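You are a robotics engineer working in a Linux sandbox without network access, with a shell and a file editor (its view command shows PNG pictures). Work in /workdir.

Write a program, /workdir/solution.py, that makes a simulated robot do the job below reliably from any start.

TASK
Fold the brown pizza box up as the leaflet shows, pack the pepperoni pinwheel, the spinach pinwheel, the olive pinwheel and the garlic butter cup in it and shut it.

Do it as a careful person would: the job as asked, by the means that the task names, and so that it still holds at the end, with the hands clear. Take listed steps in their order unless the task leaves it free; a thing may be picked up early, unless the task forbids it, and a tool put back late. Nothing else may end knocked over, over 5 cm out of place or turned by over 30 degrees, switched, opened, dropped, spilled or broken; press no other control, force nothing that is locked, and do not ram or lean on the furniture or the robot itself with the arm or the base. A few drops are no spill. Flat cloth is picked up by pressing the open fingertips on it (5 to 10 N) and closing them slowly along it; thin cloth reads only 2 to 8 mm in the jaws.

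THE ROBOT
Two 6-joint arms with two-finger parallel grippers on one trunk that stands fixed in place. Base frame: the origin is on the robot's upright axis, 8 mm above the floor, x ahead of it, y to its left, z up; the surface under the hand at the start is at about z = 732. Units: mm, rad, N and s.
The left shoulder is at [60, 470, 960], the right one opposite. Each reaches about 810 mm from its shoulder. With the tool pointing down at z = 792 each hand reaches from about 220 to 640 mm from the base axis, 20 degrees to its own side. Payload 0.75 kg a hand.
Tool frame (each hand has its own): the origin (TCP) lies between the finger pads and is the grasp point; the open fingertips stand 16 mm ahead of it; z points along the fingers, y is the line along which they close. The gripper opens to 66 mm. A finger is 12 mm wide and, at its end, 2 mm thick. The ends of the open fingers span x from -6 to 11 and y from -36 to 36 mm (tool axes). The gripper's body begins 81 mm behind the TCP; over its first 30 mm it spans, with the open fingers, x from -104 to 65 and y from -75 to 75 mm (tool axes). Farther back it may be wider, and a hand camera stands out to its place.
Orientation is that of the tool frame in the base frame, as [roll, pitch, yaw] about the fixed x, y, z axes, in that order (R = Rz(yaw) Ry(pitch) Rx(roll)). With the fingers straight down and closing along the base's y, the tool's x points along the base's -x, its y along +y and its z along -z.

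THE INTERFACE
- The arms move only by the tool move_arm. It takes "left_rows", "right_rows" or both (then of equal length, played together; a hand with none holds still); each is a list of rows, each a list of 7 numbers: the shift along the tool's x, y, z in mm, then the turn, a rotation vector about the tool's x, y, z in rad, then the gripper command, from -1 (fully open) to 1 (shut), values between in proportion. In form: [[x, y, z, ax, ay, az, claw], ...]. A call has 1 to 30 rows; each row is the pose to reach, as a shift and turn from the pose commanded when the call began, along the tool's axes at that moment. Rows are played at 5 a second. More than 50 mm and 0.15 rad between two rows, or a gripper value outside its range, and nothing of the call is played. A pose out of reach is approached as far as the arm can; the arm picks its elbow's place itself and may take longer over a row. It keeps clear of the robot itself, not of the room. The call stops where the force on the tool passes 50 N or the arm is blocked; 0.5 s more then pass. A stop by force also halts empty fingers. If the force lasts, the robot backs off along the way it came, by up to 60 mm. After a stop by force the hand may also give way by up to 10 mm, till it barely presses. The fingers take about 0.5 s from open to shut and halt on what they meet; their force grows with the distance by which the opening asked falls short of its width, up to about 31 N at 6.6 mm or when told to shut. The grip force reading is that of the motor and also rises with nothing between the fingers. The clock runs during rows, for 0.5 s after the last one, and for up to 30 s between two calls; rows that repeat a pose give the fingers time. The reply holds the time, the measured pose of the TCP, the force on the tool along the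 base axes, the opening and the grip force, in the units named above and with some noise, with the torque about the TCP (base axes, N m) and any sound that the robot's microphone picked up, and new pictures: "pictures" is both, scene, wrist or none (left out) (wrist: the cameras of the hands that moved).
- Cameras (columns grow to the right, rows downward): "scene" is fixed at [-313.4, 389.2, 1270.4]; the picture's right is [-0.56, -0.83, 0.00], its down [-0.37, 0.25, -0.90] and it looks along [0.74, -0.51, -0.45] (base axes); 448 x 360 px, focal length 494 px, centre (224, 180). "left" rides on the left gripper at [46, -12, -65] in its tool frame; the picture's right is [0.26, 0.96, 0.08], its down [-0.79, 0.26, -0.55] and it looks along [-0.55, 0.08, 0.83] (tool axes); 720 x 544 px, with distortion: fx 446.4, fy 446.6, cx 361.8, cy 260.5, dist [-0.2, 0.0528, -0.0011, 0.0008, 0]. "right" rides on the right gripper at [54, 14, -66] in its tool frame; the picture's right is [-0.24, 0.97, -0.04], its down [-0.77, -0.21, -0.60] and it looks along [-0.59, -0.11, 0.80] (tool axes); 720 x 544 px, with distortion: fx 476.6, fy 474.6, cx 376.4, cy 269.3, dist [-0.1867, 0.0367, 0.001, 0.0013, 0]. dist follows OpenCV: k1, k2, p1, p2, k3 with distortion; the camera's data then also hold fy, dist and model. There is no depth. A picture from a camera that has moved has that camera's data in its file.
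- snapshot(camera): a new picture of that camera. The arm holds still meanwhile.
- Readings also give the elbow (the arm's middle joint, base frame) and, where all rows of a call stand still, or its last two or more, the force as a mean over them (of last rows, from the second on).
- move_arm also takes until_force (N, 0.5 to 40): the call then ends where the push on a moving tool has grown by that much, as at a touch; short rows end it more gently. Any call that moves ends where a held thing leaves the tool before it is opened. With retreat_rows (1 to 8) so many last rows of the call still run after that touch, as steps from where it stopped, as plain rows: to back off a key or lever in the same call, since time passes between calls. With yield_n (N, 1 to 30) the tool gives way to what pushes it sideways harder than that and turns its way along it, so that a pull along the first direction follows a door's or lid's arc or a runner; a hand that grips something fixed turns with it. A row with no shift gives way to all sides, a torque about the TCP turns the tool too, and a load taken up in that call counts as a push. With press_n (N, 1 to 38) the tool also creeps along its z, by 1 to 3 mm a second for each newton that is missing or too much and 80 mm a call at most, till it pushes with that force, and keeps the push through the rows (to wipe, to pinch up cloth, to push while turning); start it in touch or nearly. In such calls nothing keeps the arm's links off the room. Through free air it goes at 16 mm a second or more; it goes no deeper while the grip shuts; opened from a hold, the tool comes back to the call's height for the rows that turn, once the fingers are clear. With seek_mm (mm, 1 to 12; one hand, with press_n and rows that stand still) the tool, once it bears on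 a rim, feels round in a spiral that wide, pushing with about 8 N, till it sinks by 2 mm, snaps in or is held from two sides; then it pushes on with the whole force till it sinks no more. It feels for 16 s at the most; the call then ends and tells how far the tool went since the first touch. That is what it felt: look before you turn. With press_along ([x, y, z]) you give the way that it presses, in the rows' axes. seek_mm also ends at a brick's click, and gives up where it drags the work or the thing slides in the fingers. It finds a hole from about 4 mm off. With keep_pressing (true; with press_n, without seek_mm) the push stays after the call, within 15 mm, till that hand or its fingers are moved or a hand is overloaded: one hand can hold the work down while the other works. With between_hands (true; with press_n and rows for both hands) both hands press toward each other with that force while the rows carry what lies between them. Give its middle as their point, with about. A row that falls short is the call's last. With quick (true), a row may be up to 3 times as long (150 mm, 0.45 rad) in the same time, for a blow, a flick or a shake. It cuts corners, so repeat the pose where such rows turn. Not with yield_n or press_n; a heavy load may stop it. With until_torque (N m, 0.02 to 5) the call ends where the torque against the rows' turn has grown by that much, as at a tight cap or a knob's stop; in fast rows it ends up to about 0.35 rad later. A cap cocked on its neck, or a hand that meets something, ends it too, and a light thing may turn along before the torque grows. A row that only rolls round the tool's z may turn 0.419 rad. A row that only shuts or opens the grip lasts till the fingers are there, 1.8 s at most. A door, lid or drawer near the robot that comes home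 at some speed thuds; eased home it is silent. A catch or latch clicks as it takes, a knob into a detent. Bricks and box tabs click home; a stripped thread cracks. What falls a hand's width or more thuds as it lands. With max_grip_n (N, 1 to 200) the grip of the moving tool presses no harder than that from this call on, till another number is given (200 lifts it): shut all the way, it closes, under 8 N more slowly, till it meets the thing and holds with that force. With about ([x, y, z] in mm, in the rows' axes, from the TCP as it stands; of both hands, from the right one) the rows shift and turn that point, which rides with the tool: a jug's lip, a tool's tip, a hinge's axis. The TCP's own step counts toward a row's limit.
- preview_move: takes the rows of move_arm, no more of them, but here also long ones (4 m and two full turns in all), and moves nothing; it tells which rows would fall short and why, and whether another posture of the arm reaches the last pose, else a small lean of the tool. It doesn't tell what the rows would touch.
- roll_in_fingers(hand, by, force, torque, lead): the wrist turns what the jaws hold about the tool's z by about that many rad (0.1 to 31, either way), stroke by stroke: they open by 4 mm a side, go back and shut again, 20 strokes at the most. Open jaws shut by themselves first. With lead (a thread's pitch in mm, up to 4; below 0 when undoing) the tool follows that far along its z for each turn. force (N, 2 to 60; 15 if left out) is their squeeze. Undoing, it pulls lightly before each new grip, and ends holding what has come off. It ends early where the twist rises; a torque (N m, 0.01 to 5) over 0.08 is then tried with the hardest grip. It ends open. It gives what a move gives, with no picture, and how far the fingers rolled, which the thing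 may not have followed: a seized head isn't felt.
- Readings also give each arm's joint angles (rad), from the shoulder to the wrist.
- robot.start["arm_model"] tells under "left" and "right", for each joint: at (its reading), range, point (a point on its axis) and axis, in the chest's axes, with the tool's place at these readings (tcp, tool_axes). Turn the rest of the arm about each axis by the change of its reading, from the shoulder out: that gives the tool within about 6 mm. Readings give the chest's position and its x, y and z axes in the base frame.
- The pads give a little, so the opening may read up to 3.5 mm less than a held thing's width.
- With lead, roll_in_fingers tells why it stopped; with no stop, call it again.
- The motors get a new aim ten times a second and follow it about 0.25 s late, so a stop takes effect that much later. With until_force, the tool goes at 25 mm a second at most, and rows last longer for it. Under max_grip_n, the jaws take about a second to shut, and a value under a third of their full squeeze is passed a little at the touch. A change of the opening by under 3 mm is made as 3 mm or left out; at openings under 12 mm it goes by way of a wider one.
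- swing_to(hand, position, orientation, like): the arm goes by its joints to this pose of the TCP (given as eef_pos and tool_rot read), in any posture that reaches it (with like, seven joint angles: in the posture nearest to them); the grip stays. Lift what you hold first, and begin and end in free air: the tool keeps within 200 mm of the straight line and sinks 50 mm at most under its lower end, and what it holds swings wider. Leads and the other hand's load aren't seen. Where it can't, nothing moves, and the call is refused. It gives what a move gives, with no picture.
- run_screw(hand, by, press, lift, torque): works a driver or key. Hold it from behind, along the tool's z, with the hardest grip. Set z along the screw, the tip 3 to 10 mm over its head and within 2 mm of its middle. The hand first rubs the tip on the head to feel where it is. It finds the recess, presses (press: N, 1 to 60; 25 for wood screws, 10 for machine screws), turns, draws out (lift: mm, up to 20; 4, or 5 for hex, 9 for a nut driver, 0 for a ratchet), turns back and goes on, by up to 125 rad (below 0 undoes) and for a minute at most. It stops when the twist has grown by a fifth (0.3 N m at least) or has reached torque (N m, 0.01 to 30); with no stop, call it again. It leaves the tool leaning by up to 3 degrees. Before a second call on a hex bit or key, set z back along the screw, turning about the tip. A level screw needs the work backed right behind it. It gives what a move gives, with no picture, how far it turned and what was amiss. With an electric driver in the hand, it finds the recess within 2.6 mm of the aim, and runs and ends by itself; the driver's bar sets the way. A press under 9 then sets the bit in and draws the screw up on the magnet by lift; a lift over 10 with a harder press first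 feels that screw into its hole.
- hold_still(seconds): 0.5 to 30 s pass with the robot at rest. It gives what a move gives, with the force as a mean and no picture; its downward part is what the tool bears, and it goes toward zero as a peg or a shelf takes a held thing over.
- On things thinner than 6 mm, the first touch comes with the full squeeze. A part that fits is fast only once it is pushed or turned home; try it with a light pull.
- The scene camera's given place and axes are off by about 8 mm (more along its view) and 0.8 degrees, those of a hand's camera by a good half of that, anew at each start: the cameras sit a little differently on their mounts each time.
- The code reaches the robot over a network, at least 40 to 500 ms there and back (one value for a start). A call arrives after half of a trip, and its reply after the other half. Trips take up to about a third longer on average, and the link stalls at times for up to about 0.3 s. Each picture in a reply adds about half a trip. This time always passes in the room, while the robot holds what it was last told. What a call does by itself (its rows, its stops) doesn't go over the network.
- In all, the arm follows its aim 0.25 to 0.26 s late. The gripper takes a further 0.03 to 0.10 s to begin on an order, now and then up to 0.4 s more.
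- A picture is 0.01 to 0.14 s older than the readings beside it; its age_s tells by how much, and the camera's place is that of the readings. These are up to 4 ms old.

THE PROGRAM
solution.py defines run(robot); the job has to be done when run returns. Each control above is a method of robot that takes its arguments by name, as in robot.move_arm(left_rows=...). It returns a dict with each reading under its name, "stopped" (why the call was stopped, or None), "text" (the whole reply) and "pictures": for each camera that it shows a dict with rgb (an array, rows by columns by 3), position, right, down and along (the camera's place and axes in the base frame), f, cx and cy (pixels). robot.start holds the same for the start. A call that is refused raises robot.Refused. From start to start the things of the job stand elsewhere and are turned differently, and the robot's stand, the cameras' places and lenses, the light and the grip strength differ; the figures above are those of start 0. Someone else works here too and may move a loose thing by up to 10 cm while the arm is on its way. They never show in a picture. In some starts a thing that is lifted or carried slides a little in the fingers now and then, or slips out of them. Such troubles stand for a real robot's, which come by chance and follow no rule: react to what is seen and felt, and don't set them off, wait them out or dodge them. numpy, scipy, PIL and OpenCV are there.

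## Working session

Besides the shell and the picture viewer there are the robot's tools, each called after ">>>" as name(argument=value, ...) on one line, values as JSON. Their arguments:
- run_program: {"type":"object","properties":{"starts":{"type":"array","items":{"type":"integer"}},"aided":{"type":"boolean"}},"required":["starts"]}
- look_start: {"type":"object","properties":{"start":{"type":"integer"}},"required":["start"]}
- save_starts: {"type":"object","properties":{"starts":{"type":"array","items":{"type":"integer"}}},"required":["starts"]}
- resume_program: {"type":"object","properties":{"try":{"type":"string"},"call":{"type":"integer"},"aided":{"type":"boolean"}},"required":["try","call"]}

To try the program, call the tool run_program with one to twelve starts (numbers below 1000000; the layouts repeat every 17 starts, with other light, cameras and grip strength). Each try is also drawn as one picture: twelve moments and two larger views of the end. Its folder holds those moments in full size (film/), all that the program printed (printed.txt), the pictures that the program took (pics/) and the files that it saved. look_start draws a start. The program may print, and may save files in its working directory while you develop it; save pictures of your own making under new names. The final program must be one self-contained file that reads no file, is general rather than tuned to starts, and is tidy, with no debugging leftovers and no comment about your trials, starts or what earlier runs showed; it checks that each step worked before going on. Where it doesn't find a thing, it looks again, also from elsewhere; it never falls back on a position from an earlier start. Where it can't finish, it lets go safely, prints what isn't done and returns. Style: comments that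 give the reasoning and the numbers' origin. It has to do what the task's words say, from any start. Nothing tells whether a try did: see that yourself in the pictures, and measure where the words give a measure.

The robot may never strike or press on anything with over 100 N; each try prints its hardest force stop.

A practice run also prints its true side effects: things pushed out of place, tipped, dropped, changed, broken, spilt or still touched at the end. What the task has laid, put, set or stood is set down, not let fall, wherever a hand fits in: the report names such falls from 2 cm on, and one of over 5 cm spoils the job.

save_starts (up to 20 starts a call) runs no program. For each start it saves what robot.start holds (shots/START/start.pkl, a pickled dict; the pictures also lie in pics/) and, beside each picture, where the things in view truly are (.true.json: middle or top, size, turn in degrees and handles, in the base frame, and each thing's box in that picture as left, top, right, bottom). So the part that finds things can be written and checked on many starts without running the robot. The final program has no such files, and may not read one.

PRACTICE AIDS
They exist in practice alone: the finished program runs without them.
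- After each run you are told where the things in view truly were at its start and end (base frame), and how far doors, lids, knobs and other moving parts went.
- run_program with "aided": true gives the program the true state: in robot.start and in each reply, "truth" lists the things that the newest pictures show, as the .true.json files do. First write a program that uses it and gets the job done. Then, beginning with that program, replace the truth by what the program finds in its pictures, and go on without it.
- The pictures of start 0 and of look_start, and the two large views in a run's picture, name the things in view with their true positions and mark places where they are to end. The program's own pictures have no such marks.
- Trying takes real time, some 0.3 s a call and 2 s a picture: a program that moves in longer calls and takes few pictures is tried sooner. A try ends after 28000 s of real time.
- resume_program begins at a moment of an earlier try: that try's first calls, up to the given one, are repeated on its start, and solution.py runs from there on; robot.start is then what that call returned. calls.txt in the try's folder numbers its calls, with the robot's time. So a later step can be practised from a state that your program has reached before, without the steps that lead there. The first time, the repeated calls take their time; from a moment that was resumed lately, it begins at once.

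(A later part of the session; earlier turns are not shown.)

```bash
cd /workdir && ls . src dev runs && cat mk pr mock
```

```text
.:
dev
mk
mock
pics
pr
runs
shots
solution.py
src
start0
tab.py
v

dev:
a1.py
a2.py
a3.py
a4.py
a5.py
a6.py
a7.py
base0.py
cal_tmp.py
cam0.py
dbg.py
dev.py
e1.py
e2.py
e3.py
e4.py
e5.py
exp.py
fit0.py
kin.py
r1.py
s5.py

runs:
002_start1
003_start0
004_start10
005_start10
006_start10
006_start4
006_start7
006_start8
007_start5
008_start5
009_start5
010_start5
011_start5

src:
10_geom.py
20_arm.py
30_cam.py
40_box.py
70_job.py
#!/usr/bin/env python3
"""./mk step,step,... [run_number after_step] : builds the dev solution.py (optionally for resume_program)"""
import sys,glob,pickle,base64,ast,os
os.chdir('/workdir')
src=''.join(open(f).read() for f in sorted(glob.glob('src/*.py'))+['dev/dbg.py','dev/cal_tmp.py','dev/dev.py','dev/exp.py'])
base,state=0,None
if len(sys.argv)>2:
    d=glob.glob(f'runs/{sys.argv[2]}*')[0]; base,st=pickle.load(open(f'{d}/after_{sys.argv[3]}.pkl','rb')); state=base64.b64encode(pickle.dumps(st)); print('resume',d,base)
src+=f"\nBASE={base}\nSTATE={state!r}\nSTEPS={sys.argv[1].split(',')}\n"
ast.parse(src); open('solution.py','w').write(src)
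#!/bin/bash
# print the newest run's output
cd /workdir; n=$(ls runs | tail -1 | cut -d_ -f1); for d in runs/${n}_*; do echo "== $d"; sed 's/  */ /g; s/\[ /[/g' $d/printed.txt | grep -v '^ *$' | grep -E "${1:-.}" | cut -c1-${2:-400}; done; date
#!/usr/bin/env python3
"""Runs the built solution.py's STEPS on a kinematic mock; prints reach failures and least clearances per play()."""
import sys,pickle,inspect
exec(open('/workdir/solution.py').read())
from scipy.spatial import cKDTree
class MR:
    mock=1; n=0; start=pickle.load(open('/workdir/shots/7/start.pkl','rb'))
    def say(s,t): pass
    def hold_still(s,**k): return s.start
    def snapshot(s,**k): return s.start
def cloud(gap):
    B=(((-33,33),(-75,75),(-110,-81)),((42,65),(-25,25),(-82,-58)),((-104,-55),(-22,22),(-135,-93)),((-30,30),(-25,25),(-230,-110)))
    P=[(x,y,z) for b in B for x in np.linspace(*b[0],6) for y in np.linspace(*b[1],11) for z in np.linspace(*b[2],7)]
    F=[(x,s*(gap/2+y),16.2-k) for s in(1,-1) for k in np.linspace(0,95,20) for x in np.linspace(max(-30,-2-.34*k-.5*max(0,k-40)),min(22,8+.22*k),4) for y in (min(5,.09*k),min(24,2+.38*k))]
    return np.array(P),np.array(F)
class M(Dev):
    def look(s,*a,**k): pass
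    def trace(s,*a,**k): pass
    def keep(s,*a,**k): pass
    def food_near(s,a,p): return p
    def mplay(s,*ways,**k):
        n=max(len(w.steps) for w in ways); m=dict(hands=999,bench=999,table=999,box=999,leaf=999,elbow=9,wrist=9,roll=0)
        for i in range(n):
            for w in ways: st=w.steps[min(i,len(w.steps)-1)]; a=w.arm; a.q=a.aim=st[:6]; a.opening=st[6]; a.gap=max(st[6],0); a.push=st[7:]
            C=[]
            for a in (s.left,s.right):
                P,F=(apply(a.pose(),c) for c in cloud(a.gap)); J=a._chain(a.q)[1]; fore=np.vstack([np.linspace(J[2],J[4],12)+d*22 for d in np.r_[np.eye(3),-np.eye(3)]]); P=np.vstack([P,fore]); A=np.vstack([P,F]); C.append(A)
                m['bench']=min(m['bench'],np.maximum(A[:,0]-175,A[:,2]-850).min()); m['table']=min(m['table'],P[:,2].min()-s.table)
                m['leaf']=min(m['leaf'],np.maximum((515+.72*(A[:,2]-s.table)-A[:,0])*.8,A[:,1]-0).min())
                if any(w.arm is a for w in ways): m['elbow']=min(m['elbow'],a.q[2]); m['wrist']=min(m['wrist'],a.q[4]); m['roll']=max(m['roll'],abs(a.q[5]),abs(a.q[3]))
                for nm,pn in PANELS.items():
                    l=apply(inverse(s.box.panel(nm)),P); m['box']=min(m['box'],np.hypot(np.maximum(pn.outside_by(l),0),l[:,2]).min())
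            m['hands']=min(m['hands'],cKDTree(C[0]).query(C[1])[0].min())
        lim=dict(hands=28,bench=10,table=25,box=12,leaf=5,elbow=.42,wrist=.25); bad={k:round(float(v),2) for k,v in m.items() if (v>2.85 if k=='roll' else v<lim[k])}
        s.rows+=n+4
        if bad: print('  ',[(f.function,f.lineno) for f in inspect.stack()[1:3]],bad)
j=M(MR()); j.play=j.rig.play=j.mplay; j.rig.settle=lambda *a,**k:0; j.rows=0
if STATE:
    j.restore(pickle.loads(base64.b64decode(STATE)))
    for a in j.cameras: a.q=a.aim; a.gap=a.opening
else:
    j.box=Box(frame(turn(Z,-4),(450,-235,735))); j.parked=[vec(x,y,j.table+14) for x,y in((560,370),(470,370),(300,370),(570,280))]; j.play(j.rest_way(j.left),j.rest_way(j.right))
for st in STEPS:
    if st in('calibrate','clear_table'): continue
    print(st)
    try: getattr(j,st)()
    except Failed as e: print('  FAILED',e,[(f.name,f.lineno) for f in traceback.extract_tb(sys.exc_info()[2])[1:-2]]); break
print('seconds',j.rows/5)
```

```bash
cd /workdir && cat src/10_geom.py src/20_arm.py
```

```text
import cv2
import numpy as np
from scipy.optimize import least_squares
from scipy.spatial.transform import Rotation

HANDS = ("left", "right")
X, Y, Z = np.eye(3)


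class Failed(Exception):
    """A step could not be finished; the text says which."""


# --------------------------------------------------------------------------- geometry

def vec(*values):
    return np.array(values, float)


def unit(v):
    return v / (np.linalg.norm(v, axis=-1, keepdims=True) + 1e-12)


def sin(degrees):
    return np.sin(np.radians(degrees))


def cos(degrees):
    return np.cos(np.radians(degrees))


def rot(rotvec):
    return cv2.Rodrigues(np.asarray(rotvec, float))[0]


def turn(axis, degrees):
    return rot(np.asarray(axis, float) * np.radians(degrees))


def rotvec(matrix):
    return Rotation.from_matrix(matrix).as_rotvec()


def frame(axes=np.eye(3), origin=(0, 0, 0)):
    """A rigid pose as a 4 x 4 matrix."""
    pose = np.eye(4)
    pose[:3, :3], pose[:3, 3] = axes, origin
    return pose


def shift(by):
    return frame(origin=by)


def inverse(pose):
    return frame(pose[:3, :3].T, -pose[:3, :3].T @ pose[:3, 3])


def apply(pose, points):
    return np.asarray(points, float) @ pose[:3, :3].T + pose[:3, 3]


def nudge(change):
    """A small pose change from three shifts in mm and three turns in mrad."""
    return frame(rot(change[3:6] / 1000), change[:3])


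def hinge(point, axis, degrees):
    """The turn about a line."""
    axes = turn(axis, degrees)
    return frame(axes, point - axes @ point)


def pointing(along, camera_side):
    """Tool axes with the fingers along one direction and the camera toward another."""
    z = unit(np.asarray(along, float))
    y = unit(np.cross(z, camera_side))
    return np.column_stack([np.cross(y, z), y, z])


# --------------------------------------------------------------------------- arms

OPEN = 66.0
TIP = vec(3, 0, 16.2)  # middle of the shut fingertips in the tool frame


def tip_at(point, axes, side=0.0):
    """The tool pose that puts a fingertip, `side` mm along the tool's y, on a point."""
    return frame(axes, np.asarray(point, float) - axes @ (TIP + side * Y))


class Arm:
    """Kinematics of one arm, with the errors of its joints.

    Joint angles are always as the motors read them. `read_pose` is the pose that the robot
    would report for them, `pose` the true one, which differs by the joints' zero offsets.
    """

    JOINTS = [0, 1, 3, 4, 5, 6]  # the third of the seven readings is a dummy
    # A joint stops short of its command by sag * load + direction * (drag + load_drag * |load|),
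    # in rad, with the load of gravity in N m. Fitted to free moves; the rest is about 1 mm.
    SAG = vec(0, 3.2, 1.6, 12, 2.5, 0) / 1000
    DRAG = vec(2.8, 9, 5.3, 1.9, 4, 2) / 1000
    LOAD_DRAG = vec(0, 1.4, 0.5, 2.2, 0, 0) / 1000
    STIFFNESS = vec(150, 195, 300, 50, 120, 30)  # N m / rad, from pressing on the table

    def __init__(self, name, start):
        model, chest = start["arm_model"][name], np.array(start["chest position"])
        self.name = name
        self.zero = np.array(model["at"])[self.JOINTS]
        self.limits = np.array(model["range"])[self.JOINTS] + [0.08, -0.08]
        self.limits[2, 0] = 0.3  # the elbow is straight at 0.2 rad
        self.points = np.array(model["point"])[self.JOINTS] + chest
        self.axes = unit(np.array(model["axis"])[self.JOINTS])
        self.tool = frame(rot(rotvec(np.array(model["tool_axes"]).T)), model["tcp"] + chest)
        self.offsets = np.zeros(6)
        self.read(start)
        self.command = self.read_pose(self.q)  # the pose that the robot was last told
        self.aim = self.q.copy()  # where the joints are meant to be
        self.heading = np.zeros(6)  # which way each joint went last, -1 to 1
        self.trim = np.zeros(6)  # what the friction model has lately been found to miss
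        self.push = np.zeros(3)  # the force that the tool is meant to exert
        self.opening = OPEN

    def read(self, reply):
        read = frame(Rotation.from_euler("xyz", reply[self.name + "_tool_rot"]).as_matrix(),
                     reply[self.name + "_eef_pos"])
        # The pose is reported more finely than the angles, so these are refined from it.
        angles = np.array(reply[self.name + "_joint angles"])[self.JOINTS]
        self.q = self._solve(read, angles, limited=False)[0]
        self.gap = reply[self.name + "_finger_gap"]

    def _chain(self, q):
        """The tool's pose, and each joint's point and axis."""
        axes, origin, points, directions = np.eye(3), np.zeros(3), [], []
        for point, axis, angle in zip(self.points, self.axes, q - self.zero):
            points.append(axes @ point + origin)
            directions.append(axes @ axis)
            axes = axes @ rot(axis * angle)
            origin = points[-1] - axes @ point
        return frame(axes, origin) @ self.tool, np.array(points), np.array(directions)

    def read_pose(self, q):
        return self._chain(q)[0]

    def pose(self, q=None):
        return self.read_pose((self.q if q is None else q) + self.offsets)

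    def _solve(self, target, q, limited=True):
        lever = 200  # mm from wrist to tool: weighs turns against shifts
        for _ in range(40):
            pose, points, axes = self._chain(q)
            error = np.r_[target[:3, 3] - pose[:3, 3], lever * rotvec(target[:3, :3] @ pose[:3, :3].T)]
            if np.linalg.norm(error) < 0.05:
                break
            jacobian = np.vstack([np.cross(axes, pose[:3, 3] - points).T, lever * axes.T])
            step = np.linalg.solve(jacobian.T @ jacobian + 30 * np.eye(6), jacobian.T @ error)
            q = q + step / max(1, np.abs(step).max() / 0.4)
            if limited:
                q = np.clip(q, *self.limits.T)
        return q, np.linalg.norm(error)

    def solve(self, target, near=None):
        """Joint angles for a true pose, and by how many mm they miss it."""
        if near is not None:
            q, miss = self._solve(target, near + self.offsets)
            return q - self.offsets, miss
        for roll in (0, 2, -2):
            q, miss = self.solve(target, vec(0.7, 0.4, 1.2, 0, 1.2, roll))
            if miss < 0.1:
                break
        return q, miss

    def lead(self, q, heading, push):
        """How far the command has to lie beyond q to get there and exert this force."""
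        pose, points, axes = self._chain(q)
        # Upper arm, forearm and hand: the last joint that bears each, its kg and its middle.
        links = ((1, 0.8, 0.4 * points[1] + 0.6 * points[2]), (2, 0.75, 0.4 * points[2] + 0.6 * points[4]),
                 (5, 0.95, apply(pose, (15, 0, -125))))
        load = sum(9.81e-3 * mass * np.cross(axes, middle - points)[:, 2] * (np.arange(6) <= last)
                   for last, mass, middle in links)
        torque = np.cross(axes, apply(pose, TIP) - points) @ push / 1000
        return self.SAG * load + heading * (self.DRAG + self.LOAD_DRAG * np.abs(load)) + torque / self.STIFFNESS


class Way:
    """A way for one arm from where it is meant to be, as steps of joint angles, opening and force."""

    def __init__(self, arm):
        self.arm = arm
        self.steps = [np.r_[arm.aim, arm.opening, arm.push]]

    def _add(self, angles, opening, push):
        before = self.steps[-1][6:]
        after = np.r_[before[0] if opening is None else opening, before[1:] if push is None else push]
        for count, q in enumerate(angles, 1):
            self.steps.append(np.r_[q, before + (after - before) * count / len(angles)])
        return self

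    def _reach(self, pose, near):
        q, miss = self.arm.solve(pose, near)
        if miss > 3:
            raise Failed(f"the {self.arm.name} hand cannot reach {pose[:3, 3].round()}")
        return q

    def line(self, pose, speed=100, opening=None, push=None):
        """Straight to a true pose at so many mm/s; a turn counts by what it moves at 120 mm."""
        q = self.steps[-1][:6]
        begin = self.arm.pose(q)
        move, spin = pose[:3, 3] - begin[:3, 3], rotvec(begin[:3, :3].T @ pose[:3, :3])
        count = int(max(np.linalg.norm(move), 120 * np.linalg.norm(spin)) * ROWS_PER_S / speed) + 1
        angles = []
        for part in np.arange(1, count + 1) / count:
            q = self._reach(frame(begin[:3, :3] @ rot(spin * part), begin[:3, 3] + move * part), q)
            angles.append(q)
        return self._add(angles, opening, push)

    def swing(self, pose, opening=None):
        """By the joints to a true pose; for free air, where the wrist may have to unwind."""
        begin, end = self.steps[-1][:6], self._reach(pose, None)
        count = int(np.abs(end - begin).max() / 0.1) + 1
        return self._add(np.linspace(begin, end, count + 1)[1:], opening, np.zeros(3))

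    def stay(self, rows=2, opening=None, push=None):
        return self._add([self.steps[-1][:6]] * rows, opening, push)

    def by(self, move, speed=100, opening=None, push=None):
        return self.line(shift(move) @ self.end, speed, opening, push)

    @property
    def end(self):
        return self.arm.pose(self.steps[-1][:6])


ROWS_PER_S, ROWS_PER_CALL = 5, 30


class Rig:
    """Plays ways on the robot and keeps the arms' readings."""

    def __init__(self, robot):
        self.robot = robot
        self.arms = {name: Arm(name, robot.start) for name in HANDS}
        self.reply = robot.start
        self.heard = ""

    def _take(self, reply):
        self.reply = reply
        self.heard += reply["text"]
        for arm in self.arms.values():
            arm.read(reply)

    def anchor(self, arm, rise=3):
        """Rows are relative to a command that is never reported; an absolute move makes it known."""
        target = shift(rise * Z) @ arm.read_pose(arm.q)
        angles = Rotation.from_matrix(target[:3, :3]).as_euler("xyz")
        self._take(self.robot.swing_to(hand=arm.name, position=target[:3, 3].tolist(), orientation=angles.tolist(),
                                       like=np.insert(arm.q, 2, 0).tolist()))
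        arm.command, arm.aim, arm.trim, arm.push = target, arm.q.copy(), np.zeros(6), np.zeros(3)

    @staticmethod
    def _commands(way, length):
        """The commands, as joint angles and opening, that make the arm follow a way."""
        arm, steps = way.arm, way.steps + way.steps[-1:] * (length - len(way.steps))
        commands = [np.r_[arm._solve(arm.command, arm.aim, limited=False)[0], arm.opening]]
        for before, step in zip(steps, steps[1:]):
            change = step[:6] - before[:6]
            arm.heading = np.clip(arm.heading + change / 0.002, -1, 1)
            arm.trim = arm.trim * np.exp(-np.abs(change).max() / 0.3)
            commands.append(np.r_[step[:6] + arm.lead(step[:6], arm.heading, step[7:]) + arm.trim, step[6]])
        arm.aim, arm.opening, arm.push = steps[-1][:6], steps[-1][6], steps[-1][7:]
        return np.array(commands)

    def play(self, *ways, **options):
        """Plays one way, or one for each arm together."""
        length = max(len(way.steps) for way in ways)
        commands = {way.arm: self._commands(way, length) for way in ways}
        rows = {arm: [] for arm in commands}
        for index in range(1, length):
            jumps = [inverse(arm.read_pose(c[index - 1, :6])) @ arm.read_pose(c[index, :6])
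                     for arm, c in commands.items()]
            # A row may be 50 mm and 0.15 rad long.
            parts = 1 + int(max(max(np.linalg.norm(jump[:3, 3]) / 45, np.linalg.norm(rotvec(jump[:3, :3])) / 0.14)
                                for jump in jumps))
            for arm, c in commands.items():
                rows[arm] += [(arm.read_pose(row[:6]), row[6])
                              for row in np.linspace(c[index - 1], c[index], parts + 1)[1:]]
        for first in range(0, len(rows[ways[0].arm]), ROWS_PER_CALL):
            call = {}
            for arm in rows:
                batch, back = rows[arm][first:first + ROWS_PER_CALL], inverse(arm.command)
                call[arm.name + "_rows"] = [
                    np.r_[(back @ pose)[:3, 3], rotvec((back @ pose)[:3, :3]),
                          np.clip(1 - 2 * opening / OPEN, -1, 1)].tolist() for pose, opening in batch]
                arm.command = batch[-1][0]
            self._take(self.robot.move_arm(**call, **options))
            if self.reply["stopped"] or "out of reach" in self.reply["text"]:
                raise Failed(self.reply["text"])

    def settle(self, arm, within=0.8):
        """In free air, corrects what is left between where the fingertips are and are meant to be."""
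        for _ in range(3):
            if np.linalg.norm(apply(arm.pose(), TIP) - apply(arm.pose(arm.aim), TIP)) < within:
                return
            error = arm.aim - arm.q
            # A joint that has gone too far has to cross its dead band before it comes back.
            back = (error * arm.heading < 0) & (np.abs(error) > 0.002)
            arm.heading = np.where(back, 0.7 * np.sign(error), arm.heading)
            arm.trim = np.where(back, 0, arm.trim + error)
            self.play(Way(arm).stay(1))
```

```bash
cd /workdir && cat src/30_cam.py src/40_box.py
```

```text
# --------------------------------------------------------------------------- cameras

def sample(image, pixels, outside=0):
    return cv2.remap(image, np.asarray(pixels, np.float32).reshape(len(pixels), -1, 2), None, cv2.INTER_LINEAR,
                     borderValue=outside).reshape(pixels.shape[:-1] + image.shape[2:])


def peak(profiles):
    """For each row of odd length: the place of its maximum from the middle, to a fraction, and its height."""
    rows, index = np.arange(len(profiles)), profiles[:, 1:-1].argmax(1) + 1
    before, top, after = (profiles[rows, index + k] for k in (-1, 0, 1))
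    fraction = np.clip(0.5 * (before - after) / (before - 2 * top + after - 1e-9), -1, 1)
    return index + fraction - profiles.shape[1] // 2, top


def reported_pose(picture):
    axes = np.column_stack([picture["right"], picture["down"], picture["along"]])
    return frame(rot(rotvec(axes)), picture["position"])


class View:
    """One picture with its lens and the camera's pose."""

    def __init__(self, picture):
        self.rgb = cv2.GaussianBlur(picture["rgb"].astype(np.float32), (0, 0), 0.8)
        self.focal = vec(picture["f"], picture.get("fy", picture["f"]))
        self.centre = vec(picture["cx"], picture["cy"])
        self.dist = np.array(picture.get("dist", np.zeros(5)), float)
        self.pose = reported_pose(picture)
        logs = np.log(self.rgb + 8)
        self.warmth = logs[..., 0] - logs[..., 2]  # tells brown card from the grey table, in shade too
        self.light = logs.mean(2)
        self.blind = np.zeros(self.light.shape, np.float32)

    def project(self, points, pose=None):
        local = apply(inverse(self.pose if pose is None else pose), points)
        x, y = (local[..., k] / np.maximum(local[..., 2], 1) for k in (0, 1))
        k1, k2, p1, p2 = self.dist[:4]
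        r2 = np.minimum(x * x + y * y, 2.5)  # the lens model holds no farther out
        gain = 1 + k1 * r2 + k2 * r2 * r2
        bent = np.stack([x * gain + 2 * p1 * x * y + p2 * (r2 + 2 * x * x),
                         y * gain + 2 * p2 * x * y + p1 * (r2 + 2 * y * y)], -1)
        return np.clip(bent * self.focal + self.centre, -5000, 5000)

    def across(self, points, tangents, pose=None):
        """The pixels of points on edges, and the unit normals of those edges in the picture."""
        pixels = self.project(points, pose)
        along = unit(self.project(points + 0.2 * tangents, pose) - pixels)
        return pixels, np.column_stack([along[:, 1], -along[:, 0]])


def finger_outline(side, gap):
    """Points and tangents on the three edges that outline a fingertip for its camera (tool frame).

    The corners and slopes were fitted to pictures of the fingers from many camera mounts.
    """
    near, far = vec(8, gap / 2 + 0.15, 16.2), vec(-2, gap / 2 + 0.15, 16.2)
    edges = ((far + 36 * vec(-0.34, 0.09, -1), far, 14), (far, near, 8),
             (near + 2 * Y, near + 2 * Y + 30 * vec(0.22, 0.41, -1), 14))
    points = np.vstack([a + (b - a) * np.linspace(0.1, 0.9, count)[:, None] for a, b, count in edges])
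    tangents = np.vstack([np.tile(unit(b - a), (count, 1)) for a, b, count in edges])
    return points * (1, side, 1), tangents * (1, side, 1) * side


def finger_hull(side, gap):
    """Points that span one finger (tool frame)."""
    return np.array([(x, side * (gap / 2 + y), TIP[2] - back) for back in np.linspace(0, 60, 7)
                     for x in (-2 - 0.34 * back - 0.5 * max(0, back - 40), 8 + 0.22 * back)
                     for y in (0.09 * back, 2 + 0.41 * back)])


class HandCamera:
    """A hand's camera and how it sits on the tool."""

    def __init__(self, rig, arm):
        self.rig, self.arm = rig, arm
        self.reported_mount = inverse(arm.read_pose(arm.q)) @ reported_pose(rig.reply["pictures"][arm.name])
        self.mount = self.reported_mount

    def view(self, picture):
        view = View(picture)
        view.camera, view.gap = self, self.arm.gap
        view.q = self.arm._solve(view.pose @ inverse(self.reported_mount), self.arm.q, limited=False)[0]
        self.place(view)
        return view

    def place(self, view):
        """Gives a view the true pose of its camera and masks the fingers in it."""
        view.pose = self.arm.pose(view.q) @ self.mount
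        view.blind[:] = 0
        for side in (1, -1):
            corners = view.project(finger_hull(side, view.gap), self.mount).astype(np.int32)
            for first in range(0, len(corners) - 4, 4):
                cv2.fillConvexPoly(view.blind, cv2.convexHull(corners[first:first + 8]), 1)
        view.blind = cv2.dilate(view.blind, np.ones((11, 11), np.uint8))

    def look(self):
        return self.view(self.rig.robot.snapshot(camera=self.arm.name)["pictures"][self.arm.name])

    def finger_edges(self, view):
        """Where the fingertips' outlines are in a picture: points, their pixels and the edges' normals."""
        found = []
        for side in (1, -1):
            points, tangents = finger_outline(side, view.gap)
            pixels, normals = view.across(points, tangents, self.mount)
            # The reported mount is off by up to 10 mm, which is 50 px at the fingertips.
            moved = pixels + np.mgrid[-56:57:2, -56:57:2].reshape(2, -1).T[:, None]
            contrast = sample(view.light, moved + 4 * normals) - sample(view.light, moved - 4 * normals)
            pixels = moved[np.clip(contrast, -0.5, 0.5).sum(1).argmax()]
            profiles = sample(view.rgb.max(2), pixels[:, None] + normals[:, None] * np.arange(-12, 13)[:, None])
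            offset, height = peak(profiles[:, 2:] - profiles[:, :-2])
            clear = height > 15
            found.append((points[clear], (pixels + normals * offset[:, None])[clear], normals[clear]))
        return [np.vstack(part) for part in zip(*found)]


# --------------------------------------------------------------------------- the box

# The box's frame: the origin is the middle of its floor, half way through the card; x points to
# the side that is far from the robot, y to the front wall, z up. All figures are those of the
# flat blank, measured in rectified pictures.
HALF_CARD = 1.5
SIDE, SIDE_EDGE = 91.0, 141.5
EAR = 93.5
FRONT, WALL_TOP, INNER, INNER_EDGE = 97.0, 147.3, 154.4, 202.0
BACK, LID, FLAP, FLAP_EDGE = -97.0, -147.5, -329.0, -371.0
WING, WING_EDGE = 86.3, 128.2


def _panels():
    """Name: (parent, a point on the crease, its axis, the convex outline, the outline's cut edges)."""
    def band(x0, y0, x1, y1):
        return [(-x0, y0), (x0, y0), (x1, y1), (-x1, y1)]

    panels = {
        "floor": (None, (0, 0), X, band(SIDE, BACK, SIDE, FRONT), ()),
        "front": ("floor", (0, FRONT), X, band(92.5, FRONT, 92.5, WALL_TOP), (1, 3)),
        "top": ("front", (0, WALL_TOP), X, band(88, WALL_TOP, 88, INNER), ()),
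        "inner": ("top", (0, INNER), X, band(88, INNER, 85.5, INNER_EDGE), (1, 2, 3)),
        "back": ("floor", (0, BACK), -X, band(SIDE, BACK, SIDE, LID), (1, 3)),
        "lid": ("back", (0, LID), -X, band(WING, LID, WING, FLAP), ()),
        "flap": ("lid", (0, FLAP), -X, band(81, FLAP, 70, FLAP_EDGE), (1, 2, 3)),
    }
    for name, s in (("far", 1), ("near", -1)):
        half = {
            "side": ("floor", (SIDE, 0), -s * Y, [(SIDE, -EAR), (SIDE_EDGE, -EAR), (SIDE_EDGE, EAR), (SIDE, EAR)], (1,)),
            "front ear": (name + " side", (0, EAR), X,
                          [(94, EAR), (139.3, EAR), (139.3, 133), (130, 152), (94, 152)], (1, 2, 3, 4)),
            "back ear": (name + " side", (0, -EAR), -X,
                         [(94, -EAR), (139.3, -EAR), (139.3, -131), (130, -150), (94, -150)], (1, 2, 3, 4)),
            "wing": ("lid", (WING, 0), -s * Y, [(WING, -322), (WING, -152.5), (101, -160), (112, -171), (121, -185),
                                                (WING_EDGE, -200), (WING_EDGE, -305.7)], (1, 2, 3, 4, 5, 6)),
        }
        for part, (parent, point, axis, outline, cuts) in half.items():
            panels[f"{name} {part}"] = (parent, (s * point[0], point[1]), axis, [(s * x, y) for x, y in outline], cuts)
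    return panels


class Panel:
    def __init__(self, parent, point, axis, outline, cuts):
        self.parent, self.point, self.axis, self.cuts = parent, vec(*point, 0), axis, cuts
        self.corners = np.array([(x, y, 0.0) for x, y in outline])
        self.sides = np.roll(self.corners, -1, 0) - self.corners
        normals = unit(np.cross(self.sides, Z))
        self.normals = normals * np.sign(((self.corners - self.corners.mean(0)) * normals).sum(1))[:, None]

    def outside_by(self, points):
        """How far points in the panel's plane lie outside its outline; below 0 inside."""
        return (points @ self.normals.T - (self.corners * self.normals).sum(1)).max(-1)


PANELS = {name: Panel(*data) for name, data in _panels().items()}


class Box:
    """Where the box stands, and how far each crease is folded, in degrees."""

    def __init__(self, pose, angles=None):
        self.pose = pose
        self.angles = dict(angles or dict.fromkeys(PANELS, 0.0))

    def folded(self, **angles):
        return Box(self.pose, {**self.angles, **angles})

    def panel(self, name):
        """The pose that takes a panel from the flat blank to where it is."""
        panel = PANELS[name]
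        if panel.parent is None:
            return self.pose
        return self.panel(panel.parent) @ hinge(panel.point, panel.axis, self.angles[name])
```

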